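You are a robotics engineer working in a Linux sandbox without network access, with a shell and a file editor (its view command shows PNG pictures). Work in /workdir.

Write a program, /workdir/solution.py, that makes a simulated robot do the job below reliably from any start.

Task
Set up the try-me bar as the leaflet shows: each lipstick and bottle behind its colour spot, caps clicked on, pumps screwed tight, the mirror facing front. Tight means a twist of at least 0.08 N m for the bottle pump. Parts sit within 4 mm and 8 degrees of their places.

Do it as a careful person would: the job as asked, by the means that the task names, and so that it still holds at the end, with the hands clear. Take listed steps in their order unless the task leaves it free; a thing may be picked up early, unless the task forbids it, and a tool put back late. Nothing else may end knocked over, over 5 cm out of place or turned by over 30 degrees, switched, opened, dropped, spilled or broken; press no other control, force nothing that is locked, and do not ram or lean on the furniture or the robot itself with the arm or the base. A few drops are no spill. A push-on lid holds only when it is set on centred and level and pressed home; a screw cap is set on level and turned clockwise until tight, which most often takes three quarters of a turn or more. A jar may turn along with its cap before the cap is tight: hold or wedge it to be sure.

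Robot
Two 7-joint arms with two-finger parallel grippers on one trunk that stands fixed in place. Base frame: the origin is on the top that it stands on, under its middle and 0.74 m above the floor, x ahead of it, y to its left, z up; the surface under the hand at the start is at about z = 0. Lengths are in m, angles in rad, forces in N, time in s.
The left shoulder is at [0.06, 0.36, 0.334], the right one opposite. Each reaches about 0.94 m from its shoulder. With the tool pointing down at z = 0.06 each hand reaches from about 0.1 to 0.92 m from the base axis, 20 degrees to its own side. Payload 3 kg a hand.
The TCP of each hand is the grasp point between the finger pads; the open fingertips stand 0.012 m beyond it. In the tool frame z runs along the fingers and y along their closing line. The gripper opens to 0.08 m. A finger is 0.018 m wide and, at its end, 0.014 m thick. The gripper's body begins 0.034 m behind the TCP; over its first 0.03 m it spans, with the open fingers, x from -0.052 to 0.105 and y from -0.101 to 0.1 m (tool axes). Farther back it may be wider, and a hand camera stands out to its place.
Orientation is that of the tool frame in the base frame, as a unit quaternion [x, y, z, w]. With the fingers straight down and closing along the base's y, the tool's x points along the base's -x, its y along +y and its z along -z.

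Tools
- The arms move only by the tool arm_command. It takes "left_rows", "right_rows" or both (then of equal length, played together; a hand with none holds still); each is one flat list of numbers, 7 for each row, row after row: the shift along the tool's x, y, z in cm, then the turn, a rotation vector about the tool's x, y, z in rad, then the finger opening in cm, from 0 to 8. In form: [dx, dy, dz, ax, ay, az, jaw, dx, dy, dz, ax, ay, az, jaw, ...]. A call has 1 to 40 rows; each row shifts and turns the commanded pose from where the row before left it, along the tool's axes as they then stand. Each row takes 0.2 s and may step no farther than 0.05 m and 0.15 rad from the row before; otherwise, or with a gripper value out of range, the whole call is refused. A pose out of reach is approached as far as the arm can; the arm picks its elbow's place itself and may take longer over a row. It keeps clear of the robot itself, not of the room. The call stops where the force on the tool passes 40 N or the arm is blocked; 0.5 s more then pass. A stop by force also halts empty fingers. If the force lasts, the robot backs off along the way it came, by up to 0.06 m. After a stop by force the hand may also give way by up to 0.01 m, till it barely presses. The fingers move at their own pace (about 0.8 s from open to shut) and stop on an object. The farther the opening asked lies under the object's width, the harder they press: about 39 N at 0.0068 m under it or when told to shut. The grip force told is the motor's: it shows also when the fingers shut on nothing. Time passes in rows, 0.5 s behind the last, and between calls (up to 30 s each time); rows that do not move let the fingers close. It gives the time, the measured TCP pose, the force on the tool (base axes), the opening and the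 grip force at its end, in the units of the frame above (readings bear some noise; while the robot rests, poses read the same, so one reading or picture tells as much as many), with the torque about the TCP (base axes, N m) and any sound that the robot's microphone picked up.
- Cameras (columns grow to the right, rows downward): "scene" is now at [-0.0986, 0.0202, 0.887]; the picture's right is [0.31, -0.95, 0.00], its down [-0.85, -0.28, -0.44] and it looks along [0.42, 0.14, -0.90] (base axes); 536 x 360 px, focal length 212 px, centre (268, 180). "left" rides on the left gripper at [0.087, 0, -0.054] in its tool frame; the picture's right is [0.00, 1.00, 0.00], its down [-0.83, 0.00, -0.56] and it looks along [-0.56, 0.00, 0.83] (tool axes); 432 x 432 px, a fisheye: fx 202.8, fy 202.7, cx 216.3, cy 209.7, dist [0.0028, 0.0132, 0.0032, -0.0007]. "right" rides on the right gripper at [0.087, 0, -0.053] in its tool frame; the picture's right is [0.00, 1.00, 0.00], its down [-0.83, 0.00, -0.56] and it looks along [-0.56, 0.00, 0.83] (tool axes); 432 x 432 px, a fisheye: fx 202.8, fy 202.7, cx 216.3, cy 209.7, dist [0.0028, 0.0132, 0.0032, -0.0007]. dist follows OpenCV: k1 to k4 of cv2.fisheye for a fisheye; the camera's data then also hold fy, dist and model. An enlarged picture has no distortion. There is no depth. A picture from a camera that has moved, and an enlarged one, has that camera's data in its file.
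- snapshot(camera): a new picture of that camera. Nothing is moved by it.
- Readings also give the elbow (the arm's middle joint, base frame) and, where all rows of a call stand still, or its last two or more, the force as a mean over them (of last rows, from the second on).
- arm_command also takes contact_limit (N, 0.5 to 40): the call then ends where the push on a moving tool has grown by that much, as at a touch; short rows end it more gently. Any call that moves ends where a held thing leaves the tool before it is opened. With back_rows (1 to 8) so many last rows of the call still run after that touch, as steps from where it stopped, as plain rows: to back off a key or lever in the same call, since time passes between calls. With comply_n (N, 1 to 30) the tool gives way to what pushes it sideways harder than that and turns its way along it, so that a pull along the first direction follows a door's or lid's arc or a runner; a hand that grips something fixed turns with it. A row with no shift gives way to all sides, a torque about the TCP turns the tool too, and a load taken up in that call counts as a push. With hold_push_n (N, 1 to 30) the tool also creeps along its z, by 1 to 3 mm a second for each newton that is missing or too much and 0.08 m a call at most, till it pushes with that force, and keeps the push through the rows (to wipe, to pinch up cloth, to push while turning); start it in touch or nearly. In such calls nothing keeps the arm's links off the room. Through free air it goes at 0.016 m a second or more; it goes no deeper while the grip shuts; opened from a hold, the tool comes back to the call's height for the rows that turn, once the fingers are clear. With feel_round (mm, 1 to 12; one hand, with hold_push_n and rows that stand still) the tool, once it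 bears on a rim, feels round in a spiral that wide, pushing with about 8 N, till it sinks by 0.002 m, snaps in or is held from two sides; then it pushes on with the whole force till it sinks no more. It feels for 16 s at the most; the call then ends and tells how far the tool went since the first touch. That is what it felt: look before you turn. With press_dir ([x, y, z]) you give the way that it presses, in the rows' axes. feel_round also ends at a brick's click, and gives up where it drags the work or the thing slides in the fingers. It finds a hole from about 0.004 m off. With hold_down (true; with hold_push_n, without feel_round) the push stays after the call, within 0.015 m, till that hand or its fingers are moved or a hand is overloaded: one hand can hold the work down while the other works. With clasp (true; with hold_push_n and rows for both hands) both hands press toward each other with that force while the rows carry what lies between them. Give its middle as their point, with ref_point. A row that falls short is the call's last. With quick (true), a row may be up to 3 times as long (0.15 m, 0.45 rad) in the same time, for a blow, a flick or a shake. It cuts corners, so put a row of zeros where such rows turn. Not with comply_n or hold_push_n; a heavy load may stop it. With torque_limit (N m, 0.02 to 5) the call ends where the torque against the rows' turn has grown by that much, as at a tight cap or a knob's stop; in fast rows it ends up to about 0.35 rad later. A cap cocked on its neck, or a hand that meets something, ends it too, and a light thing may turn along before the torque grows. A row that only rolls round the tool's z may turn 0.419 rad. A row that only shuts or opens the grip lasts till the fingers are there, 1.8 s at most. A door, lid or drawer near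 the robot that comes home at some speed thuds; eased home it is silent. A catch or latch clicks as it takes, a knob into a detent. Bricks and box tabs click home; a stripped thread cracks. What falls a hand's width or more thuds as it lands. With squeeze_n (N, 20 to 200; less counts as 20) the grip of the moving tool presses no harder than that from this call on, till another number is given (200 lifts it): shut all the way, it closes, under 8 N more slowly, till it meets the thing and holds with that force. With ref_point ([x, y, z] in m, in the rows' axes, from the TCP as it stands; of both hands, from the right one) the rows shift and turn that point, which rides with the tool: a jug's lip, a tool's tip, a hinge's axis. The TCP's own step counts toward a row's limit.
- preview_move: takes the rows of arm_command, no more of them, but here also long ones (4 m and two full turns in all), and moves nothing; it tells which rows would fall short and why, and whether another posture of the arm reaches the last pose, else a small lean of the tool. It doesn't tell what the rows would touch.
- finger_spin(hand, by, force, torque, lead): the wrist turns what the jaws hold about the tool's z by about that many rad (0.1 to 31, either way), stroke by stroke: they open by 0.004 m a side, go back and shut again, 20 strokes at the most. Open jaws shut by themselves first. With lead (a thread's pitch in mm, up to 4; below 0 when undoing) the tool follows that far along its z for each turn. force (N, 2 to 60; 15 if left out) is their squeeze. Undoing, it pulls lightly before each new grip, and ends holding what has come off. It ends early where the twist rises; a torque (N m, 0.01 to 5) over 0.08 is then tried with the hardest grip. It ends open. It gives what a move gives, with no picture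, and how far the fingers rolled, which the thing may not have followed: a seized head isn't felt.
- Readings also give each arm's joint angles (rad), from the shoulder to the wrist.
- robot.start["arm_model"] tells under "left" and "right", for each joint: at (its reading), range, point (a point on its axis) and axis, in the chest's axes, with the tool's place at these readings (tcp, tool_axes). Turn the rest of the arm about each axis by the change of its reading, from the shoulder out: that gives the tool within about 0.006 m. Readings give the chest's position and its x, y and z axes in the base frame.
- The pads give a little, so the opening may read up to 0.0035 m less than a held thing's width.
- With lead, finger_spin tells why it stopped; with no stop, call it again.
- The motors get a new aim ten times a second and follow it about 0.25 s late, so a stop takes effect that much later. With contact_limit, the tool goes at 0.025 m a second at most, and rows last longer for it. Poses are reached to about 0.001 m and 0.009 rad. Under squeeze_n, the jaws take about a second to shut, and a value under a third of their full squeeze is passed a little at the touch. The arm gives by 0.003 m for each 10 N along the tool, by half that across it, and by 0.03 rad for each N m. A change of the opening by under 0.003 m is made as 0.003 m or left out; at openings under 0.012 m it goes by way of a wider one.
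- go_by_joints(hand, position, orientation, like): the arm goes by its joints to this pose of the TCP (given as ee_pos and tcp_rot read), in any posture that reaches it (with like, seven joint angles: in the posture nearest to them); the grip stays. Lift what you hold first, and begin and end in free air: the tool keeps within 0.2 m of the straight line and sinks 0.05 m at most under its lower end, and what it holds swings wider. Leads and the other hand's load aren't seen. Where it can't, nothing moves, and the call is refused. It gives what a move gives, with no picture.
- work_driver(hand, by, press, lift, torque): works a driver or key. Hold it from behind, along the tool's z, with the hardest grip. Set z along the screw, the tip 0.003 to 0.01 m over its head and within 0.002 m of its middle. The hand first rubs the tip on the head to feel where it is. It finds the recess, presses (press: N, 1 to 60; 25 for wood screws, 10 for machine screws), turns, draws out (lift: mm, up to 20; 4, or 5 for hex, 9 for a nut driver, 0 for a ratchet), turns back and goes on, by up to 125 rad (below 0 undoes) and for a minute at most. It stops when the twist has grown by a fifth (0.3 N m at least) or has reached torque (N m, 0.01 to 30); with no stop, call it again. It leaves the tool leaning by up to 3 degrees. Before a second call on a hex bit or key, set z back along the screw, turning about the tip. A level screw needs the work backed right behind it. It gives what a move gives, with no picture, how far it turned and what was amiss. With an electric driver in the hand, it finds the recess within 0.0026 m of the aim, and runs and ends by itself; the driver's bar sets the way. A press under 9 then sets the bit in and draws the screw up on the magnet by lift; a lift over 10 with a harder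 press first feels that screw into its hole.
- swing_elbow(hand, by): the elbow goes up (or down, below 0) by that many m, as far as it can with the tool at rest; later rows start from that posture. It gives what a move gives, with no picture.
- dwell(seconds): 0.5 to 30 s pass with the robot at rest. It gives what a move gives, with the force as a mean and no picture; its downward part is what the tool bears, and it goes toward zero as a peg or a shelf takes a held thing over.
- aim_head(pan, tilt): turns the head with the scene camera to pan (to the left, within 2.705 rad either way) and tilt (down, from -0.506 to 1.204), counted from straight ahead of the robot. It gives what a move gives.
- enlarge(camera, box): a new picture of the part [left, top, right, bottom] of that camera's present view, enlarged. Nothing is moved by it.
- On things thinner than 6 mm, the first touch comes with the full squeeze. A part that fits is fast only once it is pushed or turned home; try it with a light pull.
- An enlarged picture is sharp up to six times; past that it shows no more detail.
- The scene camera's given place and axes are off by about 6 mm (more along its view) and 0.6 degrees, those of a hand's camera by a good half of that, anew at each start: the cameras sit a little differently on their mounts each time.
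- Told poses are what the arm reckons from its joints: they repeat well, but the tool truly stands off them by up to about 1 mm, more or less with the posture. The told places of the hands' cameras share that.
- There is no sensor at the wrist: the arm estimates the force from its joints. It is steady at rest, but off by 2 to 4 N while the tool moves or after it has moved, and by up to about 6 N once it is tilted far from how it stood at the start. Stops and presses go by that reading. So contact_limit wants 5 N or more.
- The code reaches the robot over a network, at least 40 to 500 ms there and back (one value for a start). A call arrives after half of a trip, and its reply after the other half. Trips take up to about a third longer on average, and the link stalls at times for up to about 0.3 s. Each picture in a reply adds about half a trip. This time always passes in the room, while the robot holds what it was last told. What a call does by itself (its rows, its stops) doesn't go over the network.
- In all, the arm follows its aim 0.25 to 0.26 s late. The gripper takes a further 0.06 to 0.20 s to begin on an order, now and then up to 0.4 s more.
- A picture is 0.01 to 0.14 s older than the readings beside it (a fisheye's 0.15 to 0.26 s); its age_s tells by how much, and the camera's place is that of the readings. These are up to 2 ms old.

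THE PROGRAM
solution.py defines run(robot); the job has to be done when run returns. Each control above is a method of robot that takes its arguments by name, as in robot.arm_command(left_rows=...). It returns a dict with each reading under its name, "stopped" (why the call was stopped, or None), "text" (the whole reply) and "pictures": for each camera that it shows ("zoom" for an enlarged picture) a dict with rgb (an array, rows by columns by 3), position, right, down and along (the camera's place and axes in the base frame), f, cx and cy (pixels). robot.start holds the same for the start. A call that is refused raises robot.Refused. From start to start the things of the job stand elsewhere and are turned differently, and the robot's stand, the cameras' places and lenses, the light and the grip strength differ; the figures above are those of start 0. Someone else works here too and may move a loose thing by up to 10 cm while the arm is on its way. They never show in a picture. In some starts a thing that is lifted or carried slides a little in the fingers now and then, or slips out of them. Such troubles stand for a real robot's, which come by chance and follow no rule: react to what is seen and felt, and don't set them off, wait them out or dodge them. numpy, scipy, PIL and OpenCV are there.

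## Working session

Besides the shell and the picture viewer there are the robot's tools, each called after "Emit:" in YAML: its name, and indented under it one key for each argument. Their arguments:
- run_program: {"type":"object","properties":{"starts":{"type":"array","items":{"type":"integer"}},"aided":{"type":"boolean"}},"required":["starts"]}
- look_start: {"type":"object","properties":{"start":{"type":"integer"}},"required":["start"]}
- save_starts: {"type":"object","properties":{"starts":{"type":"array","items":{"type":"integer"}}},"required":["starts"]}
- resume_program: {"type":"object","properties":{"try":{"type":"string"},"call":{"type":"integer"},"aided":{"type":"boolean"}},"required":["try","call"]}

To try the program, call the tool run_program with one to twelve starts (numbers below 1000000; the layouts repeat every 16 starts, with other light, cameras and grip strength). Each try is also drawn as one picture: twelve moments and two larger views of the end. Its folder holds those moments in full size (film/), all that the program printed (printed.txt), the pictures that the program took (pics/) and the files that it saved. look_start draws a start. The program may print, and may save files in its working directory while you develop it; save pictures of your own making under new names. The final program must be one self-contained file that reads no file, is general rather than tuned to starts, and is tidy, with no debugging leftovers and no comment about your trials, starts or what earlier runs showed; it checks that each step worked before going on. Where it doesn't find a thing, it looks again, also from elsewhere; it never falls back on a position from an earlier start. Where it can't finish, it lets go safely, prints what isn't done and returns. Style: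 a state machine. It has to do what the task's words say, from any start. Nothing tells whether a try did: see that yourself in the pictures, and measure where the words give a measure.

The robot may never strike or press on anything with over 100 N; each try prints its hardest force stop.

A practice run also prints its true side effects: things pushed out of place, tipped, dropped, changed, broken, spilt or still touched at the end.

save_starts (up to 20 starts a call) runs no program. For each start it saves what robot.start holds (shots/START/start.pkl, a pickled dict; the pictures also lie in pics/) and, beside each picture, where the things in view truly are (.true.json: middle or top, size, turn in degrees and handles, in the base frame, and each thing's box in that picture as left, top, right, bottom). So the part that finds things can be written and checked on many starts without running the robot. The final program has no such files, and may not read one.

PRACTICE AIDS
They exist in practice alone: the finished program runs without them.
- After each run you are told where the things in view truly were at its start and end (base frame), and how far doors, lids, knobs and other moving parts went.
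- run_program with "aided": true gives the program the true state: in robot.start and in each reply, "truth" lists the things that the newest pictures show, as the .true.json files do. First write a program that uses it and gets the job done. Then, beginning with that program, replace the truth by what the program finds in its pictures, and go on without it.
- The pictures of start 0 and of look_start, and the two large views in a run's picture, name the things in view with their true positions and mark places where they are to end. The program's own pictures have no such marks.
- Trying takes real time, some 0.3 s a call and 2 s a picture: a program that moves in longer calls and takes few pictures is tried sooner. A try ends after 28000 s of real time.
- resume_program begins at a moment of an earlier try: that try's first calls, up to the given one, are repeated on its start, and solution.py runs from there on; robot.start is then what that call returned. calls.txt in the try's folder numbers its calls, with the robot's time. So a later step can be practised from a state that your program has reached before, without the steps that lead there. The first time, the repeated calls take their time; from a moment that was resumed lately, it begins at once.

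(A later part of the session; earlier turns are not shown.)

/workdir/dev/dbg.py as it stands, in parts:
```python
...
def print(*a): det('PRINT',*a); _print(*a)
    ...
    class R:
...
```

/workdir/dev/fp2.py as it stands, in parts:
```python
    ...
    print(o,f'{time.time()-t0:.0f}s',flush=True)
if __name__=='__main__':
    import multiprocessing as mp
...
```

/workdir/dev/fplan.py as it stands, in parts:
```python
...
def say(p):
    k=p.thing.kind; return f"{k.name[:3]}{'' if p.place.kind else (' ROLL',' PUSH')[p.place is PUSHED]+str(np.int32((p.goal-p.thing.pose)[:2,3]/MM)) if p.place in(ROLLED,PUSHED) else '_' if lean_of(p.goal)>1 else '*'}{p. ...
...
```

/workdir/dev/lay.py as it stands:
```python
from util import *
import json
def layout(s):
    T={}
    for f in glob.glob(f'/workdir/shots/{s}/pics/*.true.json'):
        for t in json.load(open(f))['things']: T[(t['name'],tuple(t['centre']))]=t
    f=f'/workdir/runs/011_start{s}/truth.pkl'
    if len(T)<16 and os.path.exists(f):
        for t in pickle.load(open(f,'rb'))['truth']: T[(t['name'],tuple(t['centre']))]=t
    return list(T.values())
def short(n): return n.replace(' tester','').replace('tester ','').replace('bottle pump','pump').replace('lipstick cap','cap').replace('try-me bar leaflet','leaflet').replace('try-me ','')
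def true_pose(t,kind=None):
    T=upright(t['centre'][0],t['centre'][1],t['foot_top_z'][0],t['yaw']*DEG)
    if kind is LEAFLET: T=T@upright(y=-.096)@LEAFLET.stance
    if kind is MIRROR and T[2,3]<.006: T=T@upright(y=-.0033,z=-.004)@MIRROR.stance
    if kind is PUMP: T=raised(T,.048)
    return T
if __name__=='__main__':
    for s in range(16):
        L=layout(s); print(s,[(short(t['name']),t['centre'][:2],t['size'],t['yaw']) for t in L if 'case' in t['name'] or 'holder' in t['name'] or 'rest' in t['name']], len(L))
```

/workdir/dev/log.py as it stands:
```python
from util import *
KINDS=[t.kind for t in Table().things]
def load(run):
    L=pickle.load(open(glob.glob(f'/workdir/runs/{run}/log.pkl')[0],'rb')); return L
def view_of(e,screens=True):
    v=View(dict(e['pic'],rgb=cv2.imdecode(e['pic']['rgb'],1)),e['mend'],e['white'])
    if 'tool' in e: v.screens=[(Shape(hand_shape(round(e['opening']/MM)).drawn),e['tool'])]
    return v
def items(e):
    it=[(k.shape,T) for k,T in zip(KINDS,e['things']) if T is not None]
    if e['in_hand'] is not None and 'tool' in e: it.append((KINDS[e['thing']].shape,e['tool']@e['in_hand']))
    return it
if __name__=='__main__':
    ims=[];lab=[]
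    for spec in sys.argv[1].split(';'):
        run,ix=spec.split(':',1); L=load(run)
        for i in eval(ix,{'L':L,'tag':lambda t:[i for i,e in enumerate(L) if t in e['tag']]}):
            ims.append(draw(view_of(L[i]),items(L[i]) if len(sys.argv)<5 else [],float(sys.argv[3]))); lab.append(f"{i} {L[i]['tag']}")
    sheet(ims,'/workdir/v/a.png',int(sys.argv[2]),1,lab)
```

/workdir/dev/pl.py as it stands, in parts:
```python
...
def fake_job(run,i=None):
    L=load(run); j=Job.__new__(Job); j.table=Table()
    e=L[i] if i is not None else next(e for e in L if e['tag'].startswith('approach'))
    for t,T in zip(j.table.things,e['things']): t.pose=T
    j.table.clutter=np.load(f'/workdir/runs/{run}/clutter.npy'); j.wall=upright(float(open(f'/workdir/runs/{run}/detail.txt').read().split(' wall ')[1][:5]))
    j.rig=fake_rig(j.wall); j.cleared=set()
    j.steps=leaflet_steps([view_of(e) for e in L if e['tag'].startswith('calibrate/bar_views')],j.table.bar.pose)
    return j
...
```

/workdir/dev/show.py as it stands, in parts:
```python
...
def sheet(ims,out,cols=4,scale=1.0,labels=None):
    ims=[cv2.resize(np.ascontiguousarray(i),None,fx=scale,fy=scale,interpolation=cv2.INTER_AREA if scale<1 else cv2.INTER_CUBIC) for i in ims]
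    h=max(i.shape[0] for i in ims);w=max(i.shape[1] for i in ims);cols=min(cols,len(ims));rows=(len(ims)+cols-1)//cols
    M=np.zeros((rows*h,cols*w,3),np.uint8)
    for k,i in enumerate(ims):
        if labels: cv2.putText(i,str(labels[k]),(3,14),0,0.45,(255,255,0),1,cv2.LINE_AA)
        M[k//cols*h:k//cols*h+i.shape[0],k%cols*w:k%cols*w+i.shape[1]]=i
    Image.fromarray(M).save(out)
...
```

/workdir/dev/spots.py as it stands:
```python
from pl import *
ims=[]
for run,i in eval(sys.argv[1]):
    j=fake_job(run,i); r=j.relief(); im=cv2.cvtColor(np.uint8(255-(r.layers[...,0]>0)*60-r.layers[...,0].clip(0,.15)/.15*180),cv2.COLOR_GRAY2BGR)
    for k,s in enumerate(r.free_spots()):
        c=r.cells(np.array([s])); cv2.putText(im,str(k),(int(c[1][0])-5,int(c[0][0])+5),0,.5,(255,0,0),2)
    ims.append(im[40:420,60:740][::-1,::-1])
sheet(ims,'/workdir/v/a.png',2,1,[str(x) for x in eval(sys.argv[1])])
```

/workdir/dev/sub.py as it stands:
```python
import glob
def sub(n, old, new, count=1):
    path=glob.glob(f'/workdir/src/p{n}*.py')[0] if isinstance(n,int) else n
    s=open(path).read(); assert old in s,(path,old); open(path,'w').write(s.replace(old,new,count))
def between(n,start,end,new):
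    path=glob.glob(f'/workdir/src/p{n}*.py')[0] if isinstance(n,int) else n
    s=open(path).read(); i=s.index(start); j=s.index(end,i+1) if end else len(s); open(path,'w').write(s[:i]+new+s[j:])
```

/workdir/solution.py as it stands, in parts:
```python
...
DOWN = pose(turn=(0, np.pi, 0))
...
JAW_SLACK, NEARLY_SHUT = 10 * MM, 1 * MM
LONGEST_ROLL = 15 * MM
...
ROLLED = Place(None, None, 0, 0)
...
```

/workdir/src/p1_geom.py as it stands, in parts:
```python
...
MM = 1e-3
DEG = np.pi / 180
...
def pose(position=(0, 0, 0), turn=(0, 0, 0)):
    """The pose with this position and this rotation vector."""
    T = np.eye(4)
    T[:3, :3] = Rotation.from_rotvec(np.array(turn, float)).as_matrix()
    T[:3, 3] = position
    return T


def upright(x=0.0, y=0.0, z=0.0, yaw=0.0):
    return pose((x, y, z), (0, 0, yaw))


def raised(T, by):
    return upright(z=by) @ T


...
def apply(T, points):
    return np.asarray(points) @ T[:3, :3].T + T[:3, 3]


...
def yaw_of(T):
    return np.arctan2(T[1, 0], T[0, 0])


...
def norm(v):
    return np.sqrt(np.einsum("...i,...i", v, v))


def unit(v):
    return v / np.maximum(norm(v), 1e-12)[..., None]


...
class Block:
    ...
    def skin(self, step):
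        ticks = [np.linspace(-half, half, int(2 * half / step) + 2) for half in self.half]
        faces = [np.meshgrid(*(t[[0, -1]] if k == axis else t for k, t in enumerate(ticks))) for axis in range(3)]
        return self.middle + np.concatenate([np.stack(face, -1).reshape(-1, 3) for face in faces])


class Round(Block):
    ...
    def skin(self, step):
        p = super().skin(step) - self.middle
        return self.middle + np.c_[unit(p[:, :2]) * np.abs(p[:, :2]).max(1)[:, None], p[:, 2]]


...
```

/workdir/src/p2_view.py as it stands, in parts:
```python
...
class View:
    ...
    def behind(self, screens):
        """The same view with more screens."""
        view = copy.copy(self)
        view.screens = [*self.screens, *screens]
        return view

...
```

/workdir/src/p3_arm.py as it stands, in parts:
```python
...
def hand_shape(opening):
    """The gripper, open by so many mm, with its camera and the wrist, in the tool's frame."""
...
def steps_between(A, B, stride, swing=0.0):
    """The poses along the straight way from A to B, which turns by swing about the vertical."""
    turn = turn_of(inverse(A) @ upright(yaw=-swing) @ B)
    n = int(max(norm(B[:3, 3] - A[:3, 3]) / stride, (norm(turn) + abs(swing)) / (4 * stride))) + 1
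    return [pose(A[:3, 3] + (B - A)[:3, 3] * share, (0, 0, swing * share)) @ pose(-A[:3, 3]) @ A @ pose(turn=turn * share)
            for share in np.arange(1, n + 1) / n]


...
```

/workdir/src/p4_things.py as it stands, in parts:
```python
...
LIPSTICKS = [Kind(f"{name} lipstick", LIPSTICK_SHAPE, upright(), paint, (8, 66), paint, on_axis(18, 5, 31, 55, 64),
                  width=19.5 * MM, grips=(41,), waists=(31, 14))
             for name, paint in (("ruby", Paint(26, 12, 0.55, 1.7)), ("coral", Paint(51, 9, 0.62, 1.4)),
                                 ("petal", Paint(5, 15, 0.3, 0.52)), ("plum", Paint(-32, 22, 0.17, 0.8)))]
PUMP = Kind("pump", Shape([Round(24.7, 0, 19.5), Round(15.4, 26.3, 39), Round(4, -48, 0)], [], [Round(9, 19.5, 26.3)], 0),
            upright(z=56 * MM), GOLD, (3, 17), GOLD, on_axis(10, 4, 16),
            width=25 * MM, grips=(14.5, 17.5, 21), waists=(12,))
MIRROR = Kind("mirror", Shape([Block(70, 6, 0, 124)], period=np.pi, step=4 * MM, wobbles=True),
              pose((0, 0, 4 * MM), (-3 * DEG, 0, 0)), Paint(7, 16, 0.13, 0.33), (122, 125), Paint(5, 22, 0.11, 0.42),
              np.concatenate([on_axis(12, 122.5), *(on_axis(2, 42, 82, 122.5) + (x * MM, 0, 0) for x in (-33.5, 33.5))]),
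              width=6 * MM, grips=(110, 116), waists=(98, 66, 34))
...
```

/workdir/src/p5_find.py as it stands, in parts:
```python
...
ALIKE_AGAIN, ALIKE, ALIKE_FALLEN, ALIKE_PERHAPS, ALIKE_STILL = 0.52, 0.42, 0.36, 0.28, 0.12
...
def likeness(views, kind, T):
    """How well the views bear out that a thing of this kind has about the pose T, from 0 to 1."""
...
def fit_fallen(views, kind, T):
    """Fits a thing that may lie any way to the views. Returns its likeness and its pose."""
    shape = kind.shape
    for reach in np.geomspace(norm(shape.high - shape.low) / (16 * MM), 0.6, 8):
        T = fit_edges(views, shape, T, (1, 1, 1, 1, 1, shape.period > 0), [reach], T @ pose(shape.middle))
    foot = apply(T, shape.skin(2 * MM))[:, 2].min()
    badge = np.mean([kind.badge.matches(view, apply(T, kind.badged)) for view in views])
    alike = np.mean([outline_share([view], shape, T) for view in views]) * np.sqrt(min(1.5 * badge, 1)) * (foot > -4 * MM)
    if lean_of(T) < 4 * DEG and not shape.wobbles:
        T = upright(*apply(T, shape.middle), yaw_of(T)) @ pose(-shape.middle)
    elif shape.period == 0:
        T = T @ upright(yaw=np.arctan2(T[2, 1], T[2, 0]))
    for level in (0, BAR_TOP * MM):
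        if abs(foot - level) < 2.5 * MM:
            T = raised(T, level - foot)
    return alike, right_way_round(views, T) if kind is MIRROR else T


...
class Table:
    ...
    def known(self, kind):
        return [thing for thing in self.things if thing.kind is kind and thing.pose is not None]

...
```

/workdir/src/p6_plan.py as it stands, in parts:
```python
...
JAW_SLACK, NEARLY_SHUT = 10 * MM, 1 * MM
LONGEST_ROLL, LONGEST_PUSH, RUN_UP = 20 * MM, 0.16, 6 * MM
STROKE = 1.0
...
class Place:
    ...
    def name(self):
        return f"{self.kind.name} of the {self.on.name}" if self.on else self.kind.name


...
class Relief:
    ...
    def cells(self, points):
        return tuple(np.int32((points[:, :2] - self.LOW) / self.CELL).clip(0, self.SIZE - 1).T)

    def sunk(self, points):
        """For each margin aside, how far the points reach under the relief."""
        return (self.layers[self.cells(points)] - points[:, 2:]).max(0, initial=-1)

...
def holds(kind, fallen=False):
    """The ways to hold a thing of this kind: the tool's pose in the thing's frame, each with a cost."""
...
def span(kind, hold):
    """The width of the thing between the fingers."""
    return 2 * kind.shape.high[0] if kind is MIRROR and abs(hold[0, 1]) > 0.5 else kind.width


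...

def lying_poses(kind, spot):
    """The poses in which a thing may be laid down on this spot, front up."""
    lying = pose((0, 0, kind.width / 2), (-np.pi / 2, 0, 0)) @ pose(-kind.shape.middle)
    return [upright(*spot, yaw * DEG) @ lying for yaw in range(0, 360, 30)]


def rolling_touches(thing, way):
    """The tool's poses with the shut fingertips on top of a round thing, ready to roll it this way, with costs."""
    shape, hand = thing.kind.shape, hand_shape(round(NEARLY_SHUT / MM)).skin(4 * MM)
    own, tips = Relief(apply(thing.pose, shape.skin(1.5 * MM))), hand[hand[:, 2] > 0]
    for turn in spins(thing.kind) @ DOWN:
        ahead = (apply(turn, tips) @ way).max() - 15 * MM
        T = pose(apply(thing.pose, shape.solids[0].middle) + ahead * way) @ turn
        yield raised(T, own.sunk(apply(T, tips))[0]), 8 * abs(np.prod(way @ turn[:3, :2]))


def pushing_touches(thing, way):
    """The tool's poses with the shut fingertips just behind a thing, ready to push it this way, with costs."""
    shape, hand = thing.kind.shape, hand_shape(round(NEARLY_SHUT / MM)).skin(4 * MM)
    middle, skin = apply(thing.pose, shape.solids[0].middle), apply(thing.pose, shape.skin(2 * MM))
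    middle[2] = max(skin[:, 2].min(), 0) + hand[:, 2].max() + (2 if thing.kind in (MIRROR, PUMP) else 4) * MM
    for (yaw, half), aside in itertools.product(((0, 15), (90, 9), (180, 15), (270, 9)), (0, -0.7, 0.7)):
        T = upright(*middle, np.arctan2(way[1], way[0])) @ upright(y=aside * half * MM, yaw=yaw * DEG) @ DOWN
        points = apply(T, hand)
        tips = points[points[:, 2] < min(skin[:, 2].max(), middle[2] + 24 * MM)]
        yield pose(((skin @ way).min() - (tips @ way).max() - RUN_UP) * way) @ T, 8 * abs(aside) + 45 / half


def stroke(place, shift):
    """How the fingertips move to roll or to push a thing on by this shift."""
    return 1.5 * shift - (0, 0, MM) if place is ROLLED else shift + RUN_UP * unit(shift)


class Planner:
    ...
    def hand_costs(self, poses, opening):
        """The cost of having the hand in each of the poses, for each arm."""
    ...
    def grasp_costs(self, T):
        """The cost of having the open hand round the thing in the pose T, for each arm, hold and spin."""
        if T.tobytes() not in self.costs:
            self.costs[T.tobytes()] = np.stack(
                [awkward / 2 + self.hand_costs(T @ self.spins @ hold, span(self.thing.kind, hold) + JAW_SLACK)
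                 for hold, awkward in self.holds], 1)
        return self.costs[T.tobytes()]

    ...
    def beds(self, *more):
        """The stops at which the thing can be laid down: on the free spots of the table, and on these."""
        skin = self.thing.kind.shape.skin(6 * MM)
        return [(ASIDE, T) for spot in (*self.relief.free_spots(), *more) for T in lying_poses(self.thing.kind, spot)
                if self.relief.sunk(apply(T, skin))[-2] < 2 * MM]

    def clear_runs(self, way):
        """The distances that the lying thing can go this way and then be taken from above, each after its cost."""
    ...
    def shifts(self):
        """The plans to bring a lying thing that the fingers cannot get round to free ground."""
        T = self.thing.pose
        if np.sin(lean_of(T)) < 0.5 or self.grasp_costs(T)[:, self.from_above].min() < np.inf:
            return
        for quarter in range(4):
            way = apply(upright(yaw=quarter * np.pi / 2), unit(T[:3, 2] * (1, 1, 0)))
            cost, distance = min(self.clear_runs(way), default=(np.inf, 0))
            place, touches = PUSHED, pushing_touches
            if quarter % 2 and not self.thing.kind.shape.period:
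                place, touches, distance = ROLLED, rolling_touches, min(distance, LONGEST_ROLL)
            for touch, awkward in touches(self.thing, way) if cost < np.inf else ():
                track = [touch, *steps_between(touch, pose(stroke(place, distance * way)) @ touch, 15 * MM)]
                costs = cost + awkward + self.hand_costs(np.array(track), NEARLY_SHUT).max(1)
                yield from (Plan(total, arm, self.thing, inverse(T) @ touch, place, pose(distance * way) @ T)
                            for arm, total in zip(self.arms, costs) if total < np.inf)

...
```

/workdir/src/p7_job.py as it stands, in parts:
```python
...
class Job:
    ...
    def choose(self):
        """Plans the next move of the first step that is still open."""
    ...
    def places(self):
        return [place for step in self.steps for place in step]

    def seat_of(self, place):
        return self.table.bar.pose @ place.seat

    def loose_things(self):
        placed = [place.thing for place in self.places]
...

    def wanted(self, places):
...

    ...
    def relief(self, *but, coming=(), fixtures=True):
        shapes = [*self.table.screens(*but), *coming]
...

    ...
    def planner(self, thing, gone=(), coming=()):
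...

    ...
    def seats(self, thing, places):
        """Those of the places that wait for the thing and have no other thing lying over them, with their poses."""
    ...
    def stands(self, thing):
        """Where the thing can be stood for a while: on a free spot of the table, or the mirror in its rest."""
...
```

```bash
cd /workdir/dev; cat > t3.py <<'E'
from fp2 import *
def prep(run,i):
    j=fake_job(run,i)
    for p in j.places:
        for t in j.table.known(p.kind):
            if norm((t.pose-j.seat_of(p))[:3,3])<.008: p.thing=t; p.done=True
    return j
def feas(P,T):
    c=P.grasp_costs(T).min(-1)
    return ' '.join(f"{'LR'[a]}h{P.holds[w][0][2,3]/MM:.0f}w{span(P.thing.kind,P.holds[w][0])/MM:.0f}t{np.degrees(np.arctan2(P.holds[w][0][2,0],-P.holds[w][0][2,2])):.0f}:{c[a,w]:.0f}" for a,w in np.argwhere(c<np.inf))
if __name__=='__main__':
    j=prep('024_start33',83); th=j.table.known(MIRROR)[0]; P=j.planner(th); print(th.pose)
    print('take',feas(P,th.pose)); print(len(j.stands(th)),len(j.seats(th,j.places)))
    for p,T in j.stands(th)[:1]+j.seats(th,j.places): print('stand',feas(P,T))
E
python3 t3.py;python3 spots.py "[('024_start42',133),('024_start36',45)]"
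```

```text
[[ 1.   -0.02 -0.    0.26]
 [-0.    0.01 -1.    0.65]
 [ 0.02  1.    0.    0.  ]
 [ 0.    0.    0.    1.  ]]
take Lh66w70t106:14 Lh66w70t122:14 Lh66w70t138:14 Lh66w70t-106:15 Lh66w70t-122:14 Lh34w70t90:14 Lh34w70t106:13 Lh34w70t122:15 Lh34w70t138:15 Lh34w70t-90:14 Lh34w70t-106:13 Lh34w70t-122:15
2 1
stand Lh110w6t12:1 Lh110w6t-12:2 Lh110w6t24:2 Lh110w6t36:3 Lh116w6t12:3 Lh116w6t-12:3 Lh116w6t24:3 Lh116w6t36:4 Lh116w6t48:5 Lh110w70t12:6 Lh110w70t24:6 Lh110w70t36:7 Lh110w70t48:7 Lh116w70t12:7 Lh116w70t24:7 Lh116w70t36:8 Lh116w70t48:9 Lh98w70t34:8 Lh98w70t34:10 Lh98w6t34:7 Lh98w70t42:8 Lh98w70t42:10 Lh98w6t42:7 Lh98w70t50:8 Lh98w70t50:10 Lh98w6t50:7 Lh98w70t58:10 Lh98w70t58:11 Lh98w6t58:9 Lh98w6t-34:8 Lh98w6t-42:8 Lh98w6t-50:8 Lh98w6t-58:9 Lh66w70t34:9 Lh66w70t34:11 Lh66w70t42:9 Lh66w70t42:11 Lh66w70t50:9 Lh66w70t50:11 Lh66w70t58:11 Lh66w70t58:13 Lh66w6t58:10 Lh66w6t-58:16 Lh34w70t34:15 Lh34w70t42:13 Lh34w70t42:15 Lh34w70t50:13 Lh34w70t50:15 Lh34w70t58:24 Lh34w6t58:14
stand Lh110w6t-0:0 Lh110w6t12:1 Lh110w6t-12:1 Lh110w6t24:2 Lh110w6t36:3 Lh116w6t-0:1 Lh116w6t12:2 Lh116w6t-12:3 Lh116w6t24:3 Lh116w6t36:4 Lh116w6t48:10 Lh110w70t-0:7 Lh110w70t-0:7 Lh110w70t12:8 Lh110w70t12:8 Lh110w70t-12:8 Lh110w70t-12:9 Lh110w70t24:7 Lh110w70t24:9 Lh110w70t36:8 Lh110w70t36:10 Lh110w70t48:20 Lh116w70t-0:6 Lh116w70t-0:6 Lh116w70t12:7 Lh116w70t12:7 Lh116w70t-12:8 Lh116w70t-12:8 Lh116w70t24:8 Lh116w70t24:10 Lh116w70t36:9 Lh116w70t36:11 Lh116w70t48:18 Lh98w70t34:9 Lh98w70t34:14 Lh98w70t34:11 Lh98w70t34:16 Lh98w6t34:8 Lh98w70t42:17 Lh98w70t42:19 Lh98w6t42:12 Lh98w70t50:22 Lh98w70t50:21 Lh98w6t50:16 Lh98w6t58:44 Lh98w70t-34:15 Lh98w70t-34:16 Lh98w70t-42:18 Lh98w70t-42:19 Lh98w70t-50:23 Lh98w70t-50:22 Lh66w70t34:21 Lh66w70t34:17 Rh110w6t-0:0 Rh110w6t12:1 Rh110w6t-12:2 Rh110w6t24:2 Rh110w6t36:8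 Rh116w6t-0:2 Rh116w6t12:2 Rh116w6t-12:3 Rh116w6t24:3 Rh116w6t36:7 Rh110w70t-0:7 Rh110w70t-0:7 Rh110w70t12:8 Rh110w70t12:8 Rh110w70t-12:9 Rh110w70t-12:9 Rh110w70t24:7 Rh110w70t24:9 Rh110w70t36:8 Rh110w70t36:12 Rh110w70t48:22 Rh116w70t-0:7 Rh116w70t-0:7 Rh116w70t12:7 Rh116w70t12:7 Rh116w70t-12:8 Rh116w70t-12:8 Rh116w70t24:8 Rh116w70t24:10 Rh116w70t36:9 Rh116w70t36:13 Rh116w70t48:20 Rh98w70t34:10 Rh98w70t34:16 Rh98w70t34:11 Rh98w70t34:17 Rh98w6t34:15 Rh98w70t42:19 Rh98w70t42:21 Rh98w70t50:24 Rh98w70t50:23 Rh98w70t-34:16 Rh98w70t-34:18 Rh98w6t-34:9 Rh98w70t-42:19 Rh98w70t-42:21 Rh98w6t-42:14 Rh98w70t-50:25 Rh98w70t-50:23 Rh98w6t-50:14 Rh98w6t-58:22 Rh66w70t34:22 Rh66w70t34:17
```

View /workdir/v/a.png

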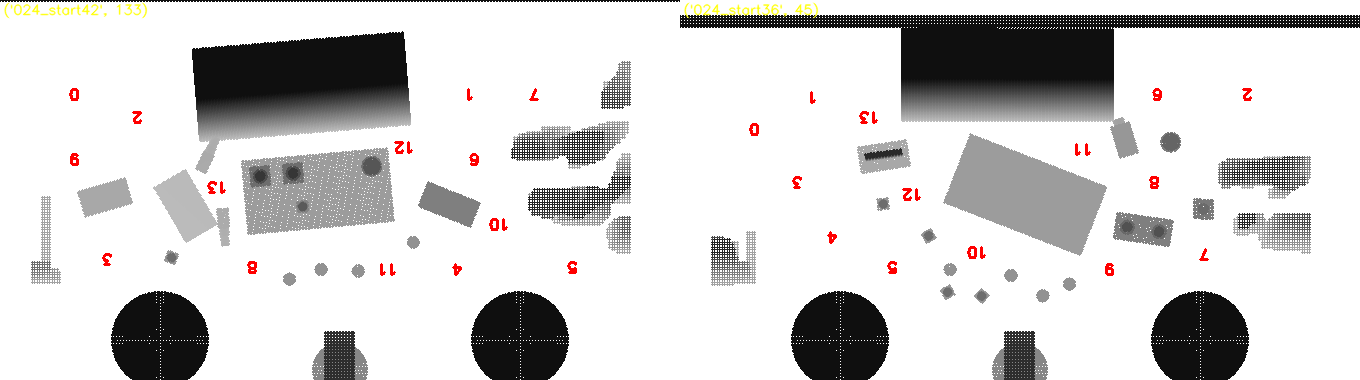

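```bash
cd /workdir/dev; cat > ed7.py <<'E'
from sub import *
between(6,'def lying_poses','def rolling_touches','''def lying_poses(thing, spot):
    """The poses in which a thing may be laid down on this spot, with the same side up as now."""
    over = np.copysign(np.pi / 2, thing.pose[2, 1])
    lying = pose((0, 0, thing.kind.width / 2), (over, 0, 0)) @ pose(-thing.kind.shape.middle)
    return [upright(*spot, yaw * DEG) @ lying for yaw in range(0, 360, 30)]


''')
sub(6,'lying_poses(self.thing.kind, spot)','lying_poses(self.thing, spot)')
E
python3 ed7.py; (timeout 570 python3 fp2.py "024*" 33#83 42#133); cat > t4.py <<'E'
from t3 import *
j=prep('024_start42',133); th=j.table.known(LIPSTICKS[0])[0]
for t in j.table.known(MIRROR)+j.table.known(LIPSTICKS[2]): t.pose=None
P=j.planner(th); print(th.pose); print('take',feas(P,th.pose))
for q in range(4):
    way=apply(upright(yaw=q*np.pi/2),unit(th.pose[:3,2]*(1,1,0))); print(way,min(P.clear_runs(way),default=None),[P.hand_costs(np.array([T]),.001).min().round() for T,_ in pushing_touches(th,way)])
E
python3 t4.py
```

```text
33#83 mirror:  mir_L67 lean32/32 h66 w70| mir*L34 lean32/58 h98 w70| 12s
42#133 mirror:  mir_L65 lean32/32 h66 w70| pet_L66 lean16/16 h31 w20| pet*L35 lean32/58 h31 w20| mir*L35 lean48/42 h66 w70| pet*R79 lean0/0 h41 w20| mirL6 lean12/12 h110 w6| petR6 lean0/0 h41 w20| pluR12 lean0/0 h41 w20| NONE 34s
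[[ 0.42 -0.04  0.9   0.4 ]
 [ 0.9  -0.02 -0.43  0.28]
 [ 0.03  1.    0.03  0.01]
 [ 0.    0.    0.    1.  ]]
take 
[ 0.9  -0.43  0.  ] None [np.float64(inf), np.float64(inf), np.float64(6.0), np.float64(25.0), np.float64(7.0), np.float64(inf), np.float64(inf), np.float64(inf), np.float64(inf), np.float64(25.0), np.float64(7.0), np.float64(inf)]
[0.43 0.9  0.  ] None [np.float64(inf), np.float64(inf), np.float64(inf), np.float64(inf), np.float64(inf), np.float64(inf), np.float64(inf), np.float64(inf), np.float64(inf), np.float64(inf), np.float64(inf), np.float64(inf)]
[-0.9   0.43  0.  ] (np.float64(17.79037126590898), np.float64(0.024)) [np.float64(inf), np.float64(inf), np.float64(inf), np.float64(inf), np.float64(inf), np.float64(inf), np.float64(inf), np.float64(inf), np.float64(inf), np.float64(inf), np.float64(inf), np.float64(inf)]
[-0.43 -0.9   0.  ] (np.float64(inf), np.float64(0.008)) [np.float64(inf), np.float64(inf), np.float64(inf), np.float64(6.0), np.float64(3.0), np.float64(24.0), np.float64(inf), np.float64(inf), np.float64(inf), np.float64(inf), np.float64(inf), np.float64(inf)]
```

```bash
cd /workdir/dev; cat > ed8.py <<'E'
from sub import *
between(6,'    for (yaw, half), aside in','def stroke','''    left = np.cross((0, 0, 1), way)
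    for yaw, aside in itertools.product(np.arange(0, 360, 15) * DEG, (0, -0.7, 0.7)):
        half = (9 + 6 * abs(np.cos(yaw))) * MM
        T = upright(*middle + aside * half * left, np.arctan2(way[1], way[0]) + yaw) @ DOWN
        points = apply(T, hand)
        tips, face = points[points[:, 2] < skin[:, 2].max()], skin[np.abs((skin - T[:3, 3]) @ left) < half + 12 * MM]
        ahead = (face @ way).min() - (tips[tips[:, 2] < middle[2] + 24 * MM] @ way).max() - RUN_UP
        yield pose(ahead * way) @ T, 8 * abs(aside) + 8 * abs(np.sin(2 * yaw)) + 45 * MM / half


''')
between(6,'        for quarter in range(4):','            for touch, awkward','''        for angle in range(0, 360, 30):
            way = apply(upright(yaw=angle * DEG), unit(T[:3, 2] * (1, 1, 0)))
            cost, distance = min(self.clear_runs(way), default=(np.inf, 0))
            place, touches = PUSHED, pushing_touches
            if angle % 90:
                cost, distance = 1.5 * cost + 10, min(distance, 2 * LONGEST_ROLL)
            elif angle % 180 and not self.thing.kind.shape.period:
                place, touches, distance = ROLLED, rolling_touches, min(distance, LONGEST_ROLL)
''')
E
python3 ed8.py; (timeout 570 python3 fp2.py "024*" 42#79 42#133)
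cat > mc.py <<'E'
# Monte Carlo: a thing falls somewhere near its way; does the planner get it up?
from fp2 import *
from sim import truth_job
def trial(a):
    s,seed=a; R=np.random.RandomState(seed); t0=time.time()
    j=fake_job(f'021_start{s}'); k=R.choice(14,p=np.array([1,1,1,1,1.5,2.5,1,1,1,1,.5,.5,.5,.5])/14)
    for p in j.places[:k]:
        ts=[t for t in j.loose_things() if t.kind is p.kind]
        if not ts: return
        p.thing=ts[0]; p.done=True; p.thing.pose=j.seat_of(p)
    p=j.places[k]; ts=[t for t in j.loose_things() if t.kind is p.kind]
    if not ts: return
    th=ts[0]; rel=j.relief(th); skin=th.kind.shape.skin(.003); T0=th.pose
    for _ in range(200):
        u=R.rand()*.7; c=(1-u)*T0[:2,3]+u*j.seat_of(p)[:2,3]+R.randn(2)*.05
        T=upright(*c,0,R.rand()*6.3)@pose((0,0,th.kind.width/2),(R.choice([-1,1])*np.pi/2,0,0))@pose(-th.kind.shape.middle)
        up=rel.sunk(apply(T,skin))[0]
        if up<.002: break
        if abs(up-.032)<.002 and rel.sunk(apply(T,[th.kind.shape.solids[0].middle]))[0]>0: T=raised(T,.032); break
    else: return
    th.pose=T; o=f'{s},{seed} {th.kind.name[:3]}{np.int32(apply(T,th.kind.shape.middle)/MM)}:'
    for _ in range(12):
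        if not any(t.fallen for t in j.wanted(j.places)): break
        try: j.choose()
        except Setback as x: o+=' NONE'; break
        p=j.plan
        if p is None: break
        o+=' '+say(p).split(' lean')[0]
        if not p.place.kind: p.thing.moves+=1; p.thing.pose=p.goal
        else: p.place.thing=p.thing; p.place.done=True; p.thing.pose=j.seat_of(p.place)
    else: o+=' LONG'
    print(o,f'{time.time()-t0:.0f}s',flush=True); return j,th
if __name__=='__main__':
    import multiprocessing as mp
    cv2.setNumThreads(1); S=[0,3,5,6,7,9,11,12,13,14,15]
    def f(a): trial(a)
    mp.Pool(2).map(f,[(S[n%11],n) for n in eval(sys.argv[1])],1)
E
nohup python3 mc.py "range(66)" > mc.out 2>&1 &
```

```text
42#79 ruby lipstick:  corL60 lean12/12 h41 w20| rub PUSH[-2 31]L53 lean0/0 h48 w20| rub_L68 lean2/0 h31 w20| rub*L40 lean32/58 h31 w20| 21s
42#133 mirror:  mir_L65 lean32/32 h66 w70| pet_L66 lean16/16 h31 w20| pet*L35 lean32/58 h31 w20| mir*L35 lean48/42 h66 w70| rub PUSH[-2 31]L53 lean0/0 h48 w20| rub_L68 lean2/0 h31 w20| rub*L41 lean32/58 h31 w20| 37s
```

```bash
cd /workdir/dev; cat > g1.py <<'E'
from pl import *
import re
for d in sorted(glob.glob('/workdir/runs/024*/detail.txt')):
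    run=d.split('/')[-2]; L=None
    for m in re.finditer(r'round#(\d+)\+(\d) (.*?) lead (.*?) like (\S+) at \[(.*?)\] lean (\d+)',open(d).read()):
        if float(m[5])<.42:
            s=''
            if int(m[7])<5:
                L=L or load(run); es=L[int(m[1]):int(m[1])+int(m[2])]; k=next(k for k in KINDS if k.name==m[3])
                vs=[view_of(e).behind(items(e)) for e in es]; c=np.array(m[6].split(),float)*MM
                s=round(likeness(vs,k,pose(c-k.shape.middle)),2)
            print(run[9:],m[1],m[3],m[5],m[6],m[7],s)
E
python3 g1.py; cat mc.out
```

```text
32 102 swab pot 0.26  540.7 -231.4   20.5 98 
32 162 cap 0.35 247.9 -27.9  20.4 0 0.77
32 166 cap 0.04 270.5  67.6  84.5 137 
32 170 cap 0.08 255.6 -44.6  45.  60 
32 174 cap 0.34 247.8 -28.   20.4 0 0.79
35 92 pump 0.16 390.2 107.2  93.5 44 
35 100 pump 0.23 375.5  94.6  74.3 16 
36 282 cap 0.05 233.5  63.2  80.5 49 
36 286 cap 0.33 199.2  26.3  20.5 0 0.76
36 290 cap 0.30 199.2  26.4  20.5 0 0.8
40 89 swab pot 0.39  544.5 -274.4   20.4 98 
3,1 mir[401 275   2]: pet*R87 NONE 17s
0,0 mir[398 335   3]: pet*L75 mir_L64 mir*L31 22s
5,2 mir[347 326   3]: mir_L58 mirL30 8s
6,3 mir[330 389   3]: pet*L87 mir*L56 6s
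9,5 pum[ 326 -177   44]: pumR30 1s
11,6 cap[207 -16  10]: cap PUSH[-15  78]R39 capR64 17s
12,7 pec[496 -52  18]: NONE 3s
7,4 cap[226  17  10]: cap ROLL[-19   2]L17 cap*R65 25s
14,9 buf[419 -83  49]: buf*L35 2s
15,10 pet[393 226   9]: pluR3 NONE 12s
0,11 pum[142 -41  12]: pum PUSH[ 4 39]L64 pum PUSH[ 4 39]L62 pum_R73 pumR41 14s
13,8 cap[183 133  10]: cap_R87 cap*L38 29s
3,12 pum[ 344 -102   44]: pumL29 1s
6,14 mir[226 429   3]: mir*L38 1s
7,15 plu[236 168   9]: plu*L41 2s
9,16 pum[ 296 -162   44]: pumR28 1s
11,17 swa[ 438 -105   18]: swa PUSH[  22 -101]R52 swa*R33 7s
5,13 pet[279  34  41]: pet_R109 pet_L63 pet*L37 16s
13,19 pec[353  15  50]: pec*L35 1s
12,18 cor[239 228   9]: cor_R71 cor*L41 9s
14,20 rub[352  51  41]: rub_L74 rub*L37 10s
15,21 buf[ 536 -237   18]: buf PUSH[ 11 -29]R47 buf_R82 buf*R55 9s
0,22 pum[316 -65  44]: pumL32 1s
5,24 cap[260  28  42]: capR10 NONE 8s
3,23 mir[352 344   2]: mir_L69 mir*L32 8s
7,26 swa[ 429 -250   18]: swa*L47 4s
9,27 mir[426 269   2]: mir_L62 mir*L32 8s
11,28 pet[318  81  41]: cap*L92 pluR3 NONE 7s
6,25 cap[235  53  10]: cap_L66 cap*L36 34s
13,30 cor[358 432   9]: cor*L41 2s
14,31 swa[ 508 -203   18]: swa_L71 swa*L42 12s
12,29 cap[146 107  10]: cap_L66 cap*L38 36s
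0,33 pum[212 -37  12]: pum PUSH[ -7 -22]L31 pum_R68 pumR33 12s
3,34 buf[ 394 -290   18]: buf_R104 buf*R73 4s
15,32 cap[211  91  10]: cap PUSH[-6 47]R33 cap_R108 cap*R77 42s
5,35 mir[401 306   3]: plu*L78 rub*L95 mir PUSH[  8 -13]L35 mir_L72 mirL32 23s
6,36 pet[332 260   9]: pet_R67 pet*L37 10s
9,38 swa[ 405 -209   18]: swa_L63 swa*L32 12s
11,39 mir[263 297   3]: mir_L88 mir*L48 7s
7,37 cap[ 236 -173   10]: cap_L67 cap*L37 32s
12,40 mir[429 326   3]: mir PUSH[ 3 -7]L74 mir_L90 mir*L33 10s
13,41 pum[353  20  44]: pum_L57 pumL29 8s
15,43 pec[ 351 -113   50]: pec_L68 pec*L41 6s
14,42 swa[ 493 -162   18]: swa ROLL[ -8 -18]R18 swa ROLL[ -8 -18]R15 swa*R58 19s
0,44 plu[220 279   9]: plu_R95 plu*L41 9s
5,46 pet[328  12  41]: pluR9 NONE 5s
6,47 pec[377 112  50]: pec*R49 2s
7,48 buf[ 357 -149   50]: buf*L52 2s
9,49 swa[ 464 -132   18]: NONE 6s
11,50 mir[473 333   3]: mir_L67 mir*L37 7s
12,51 cor[237 310   9]: cor PUSH[36 52]R48 cor_L66 cor*L40 17s
13,52 plu[282 243   9]: cap*R90 NONE 21s
3,45 cap[238  38  10]: cap ROLL[-18   6]L19 cap_L117 cap_L65 cap*L38 63s
```

```bash
cd /workdir/dev; python3 - <<'E'
from sub import *
sub(5,'''        T = upright(*apply(T, shape.middle), yaw_of(T)) @ pose(-shape.middle)
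''','''        T = upright(*apply(T, shape.middle), yaw_of(T)) @ pose(-shape.middle)
        alike = max(alike, likeness(views, kind, T) * ALIKE_FALLEN / ALIKE_AGAIN * (foot > -4 * MM))
''')
s=open('mc.py').read()
s=s.replace("def trial(a):","def trial(a,only=False):").replace("    for _ in range(12):","    if only: return j,th\n    for _ in range(12):")
open('mc.py','w').write(s)
E
sleep 60; tail -n 13 mc.out; cat > mcv.py <<'E'
from mc import *
from t3 import feas
ims=[];lab=[]
for l in open(sys.argv[1]):
    if 'NONE' in l or 'LONG' in l:
        a=eval(l.split()[0]); j,th=trial(a,True); r=j.relief(th); im=cv2.cvtColor(np.uint8(255-(r.layers[...,0]>0)*60-r.layers[...,0].clip(0,.15)/.15*180),cv2.COLOR_GRAY2BGR)
        im[r.cells(apply(th.pose,th.kind.shape.skin(.001)))]=(255,0,0); c=r.cells(apply(th.pose,[th.kind.shape.middle])); x,y=int(c[0][0]),int(c[1][0])
        ims.append(np.ascontiguousarray(cv2.resize(im[x-80:x+80,y-80:y+80][::-1,::-1],None,fx=1.7,fy=1.7))); lab.append(l.split('[')[0])
        print(l.split(':')[0],'take',feas(j.planner(th),th.pose)[:200])
sheet(ims,'/workdir/v/a.png',5,1,lab)
E
python3 mcv.py mc.out
```

```text
12,51 cor[237 310   9]: cor PUSH[36 52]R48 cor_L66 cor*L40 17s
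13,52 plu[282 243   9]: cap*R90 NONE 21s
3,45 cap[238  38  10]: cap ROLL[-18   6]L19 cap_L117 cap_L65 cap*L38 63s
15,54 mir[270  73  35]: mir_L69 mir*L39 9s
0,55 pec[300  -7  50]: pec*R61 2s
14,53 plu[374 191   9]: plu PUSH[39 -6]L66 plu PUSH[15 -2]L74 NONE 26s
5,57 pec[195 -33  18]: pec_L66 pec*L33 7s
3,56 cap[189 101  10]: cap_R65 cap*L38 27s
7,59 cap[156   0  10]: capR45 9s
6,58 swa[ 480 -134   18]: swa PUSH[-14  28]R27 swa_R66 swa*L31 23s
11,61 plu[197 152   9]: plu_R68 plu*R39 10s
12,62 buf[349  -8  50]: buf*L36 2s
13,63 mir[250 126  35]: mir_L91 mir*L43 8s
3,1 mir[401 275   2] take 
12,7 pec[496 -52  18] take 
15,10 pet[393 226   9] take 
5,24 cap[260  28  42] take 
11,28 pet[318  81  41] take 
5,46 pet[328  12  41] take 
9,49 swa[ 464 -132   18] take 
13,52 plu[282 243   9] take 
14,53 plu[374 191   9] take 
```

View /workdir/v/a.png

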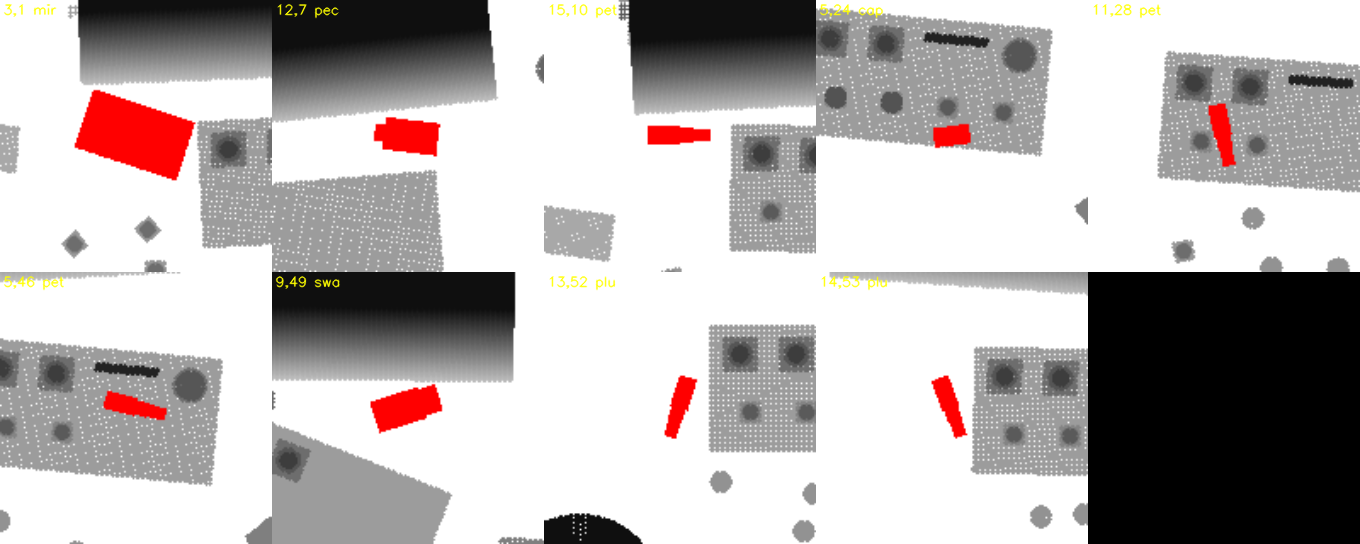

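```bash
cd /workdir/dev; cat > ed9.py <<'E'
from sub import *
between(6,'def pushing_touches','def stroke','''def pushing_touches(thing, way):
    """The tool's poses with the shut fingertips just behind a thing, ready to push it this way, with costs."""
    shape, hand = thing.kind.shape, hand_shape(round(NEARLY_SHUT / MM)).skin(4 * MM)
    middle, skin = apply(thing.pose, shape.solids[0].middle), apply(thing.pose, shape.skin(2 * MM))
    level = max(skin[:, 2].min(), 0) + (2 if thing.kind in (MIRROR, PUMP) else 4) * MM
    left, fingers = np.cross((0, 0, 1), way), hand[hand[:, 2] > -30 * MM]
    for yaw, tilt, aside in itertools.product(np.arange(0, 360, 15) * DEG, (0, 0.45, -0.45), (0, -0.8, 0.8)):
        half = (9 + 6 * abs(np.cos(yaw))) * MM
        T = upright(*middle + aside * half * left, np.arctan2(way[1], way[0]) + yaw) @ DOWN @ pose(turn=(0, tilt, 0))
        T = raised(T, level - apply(T, fingers)[:, 2].min())
        points, face = apply(T, fingers), skin[np.abs((skin - T[:3, 3]) @ left) < half + 8 * MM]
        ahead = (face @ way).min() - (points[points[:, 2] < skin[:, 2].max()] @ way).max() - RUN_UP
        yield pose(ahead * way) @ T, 8 * (abs(aside) + abs(tilt) + abs(np.sin(2 * yaw))) + 45 * MM / half


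''')
sub(6,'0.16, 6 * MM','0.16, 3.5 * MM')
sub(6,'''            for touch, awkward in touches(self.thing, way) if cost < np.inf else ():
                track = [touch, *steps_between(touch, pose(stroke(place, distance * way)) @ touch, 15 * MM)]
                costs = cost + awkward + self.hand_costs(np.array(track), NEARLY_SHUT).max(1)
''','''            for touch, awkward in touches(self.thing, way) if cost < np.inf else ():
                track = np.linspace(touch, pose(stroke(place, distance * way)) @ touch, int(distance / (12 * MM)) + 2)
                costs = cost + awkward + self.hand_costs(track, NEARLY_SHUT).max(1)
''')
E
python3 ed9.py; timeout 560 python3 mc.py "[1,7,10,24,28,46,49,52,53]"
```

```text
12,7 pec[496 -52  18]: NONE 4s
3,1 mir[401 275   2]: pet*R87 NONE 19s
15,10 pet[393 226   9]: pluR3 NONE 17s
11,28 pet[318  81  41]: cap*L92 pluR3 NONE 9s
5,46 pet[328  12  41]: pluR9 NONE 8s
9,49 swa[ 464 -132   18]: NONE 6s
5,24 cap[260  28  42]: cap PUSH[-5 39]L56 cap_L79 cap*L36 40s
13,52 plu[282 243   9]: plu PUSH[-38  11]R42 plu_R71 plu*L37 21s
14,53 plu[374 191   9]: plu PUSH[39 -6]L55 plu PUSH[15 -2]L46 NONE 32s
```

```bash
cd /workdir/dev; cat > t5.py <<'E'
from mc import *
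for a in eval(sys.argv[1]):
    j,th=trial(a,True); P=j.planner(th); o=f'{a} clutter near {(norm(j.table.clutter[:,:2]-th.pose[:2,3])<.15).sum()}: '
    for ang in range(0,360,30):
        way=apply(upright(yaw=ang*DEG),unit(th.pose[:3,2]*(1,1,0))); runs=list(P.clear_runs(way)); c,d=min(runs,default=(np.inf,0))
        n=sum(P.hand_costs(np.array([T]),.001).min()<np.inf for T,_ in pushing_touches(th,way))
        o+=f"{np.degrees(np.arctan2(way[1],way[0])):.0f}°:free{len(runs)*8}/{c:.0f}@{d/MM:.0f}/touch{n}  "
    print(o)
E
python3 t5.py "[(12,7),(3,1),(15,10),(5,46),(9,49),(14,53)]"
```

```text
(12, 7) clutter near 0: 83°:free40/inf@8/touch50  113°:free56/inf@8/touch9  143°:free24/inf@8/touch0  173°:free16/inf@8/touch0  -157°:free16/inf@8/touch0  -127°:free32/inf@8/touch0  -97°:free152/inf@8/touch10  -67°:free24/inf@8/touch14  -37°:free8/inf@8/touch0  -7°:free8/inf@8/touch0  23°:free8/inf@8/touch0  53°:free8/inf@8/touch53  
(3, 1) clutter near 0: 72°:free64/inf@8/touch0  102°:free64/24@48/touch0  132°:free104/21@72/touch0  162°:free48/37@24/touch0  -168°:free32/20@32/touch0  -138°:free0/inf@0/touch0  -108°:free0/inf@0/touch32  -78°:free0/inf@0/touch77  -48°:free8/inf@8/touch47  -18°:free0/inf@0/touch38  12°:free0/inf@0/touch3  42°:free8/inf@8/touch1  
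(15, 10) clutter near 349: -90°:free24/inf@8/touch27  -60°:free24/inf@8/touch51  -30°:free16/inf@8/touch47  -0°:free8/inf@8/touch28  30°:free16/inf@8/touch14  60°:free24/inf@8/touch1  90°:free152/20@72/touch0  120°:free144/25@88/touch0  150°:free96/23@72/touch0  180°:free144/28@56/touch0  -150°:free48/inf@8/touch0  -120°:free24/inf@8/touch2  
(5, 46) clutter near 0: -104°:free8/inf@8/touch0  -74°:free24/inf@8/touch0  -44°:free16/inf@8/touch6  -14°:free16/inf@8/touch6  16°:free16/inf@8/touch16  46°:free32/inf@8/touch46  76°:free40/inf@8/touch26  106°:free48/inf@8/touch0  136°:free48/inf@8/touch0  166°:free72/30@72/touch0  -164°:free88/27@88/touch0  -134°:free16/inf@8/touch0  
(9, 49) clutter near 43: -73°:free32/inf@8/touch0  -43°:free8/inf@8/touch11  -13°:free8/inf@8/touch13  17°:free8/inf@8/touch106  47°:free16/inf@8/touch102  77°:free56/inf@8/touch49  107°:free56/inf@8/touch7  137°:free32/inf@8/touch0  167°:free32/inf@8/touch0  -163°:free48/inf@8/touch0  -133°:free96/26@80/touch0  -103°:free152/inf@8/touch0  
(14, 53) clutter near 0: -160°:free16/inf@8/touch62  -130°:free8/inf@8/touch84  -100°:free8/inf@8/touch92  -70°:free8/inf@8/touch69  -40°:free8/inf@8/touch64  -10°:free64/22@56/touch53  20°:free112/17@40/touch2  50°:free152/17@56/touch0  80°:free152/19@80/touch0  110°:free152/19@72/touch0  140°:free152/22@80/touch4  170°:free152/26@120/touch24  
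```

```bash
cd /workdir; cat dev/build.sh; dev/build.sh; python3 -c "import solution"; python3 -m pyflakes solution.py 2>&1 | head
```

```text
#!/bin/sh
cd /workdir && cat src/p*.py "$@" dev/dbg.py > solution.py && python3 -c "import solution"; rm -rf __pycache__
python3.13: No module named pyflakes
```

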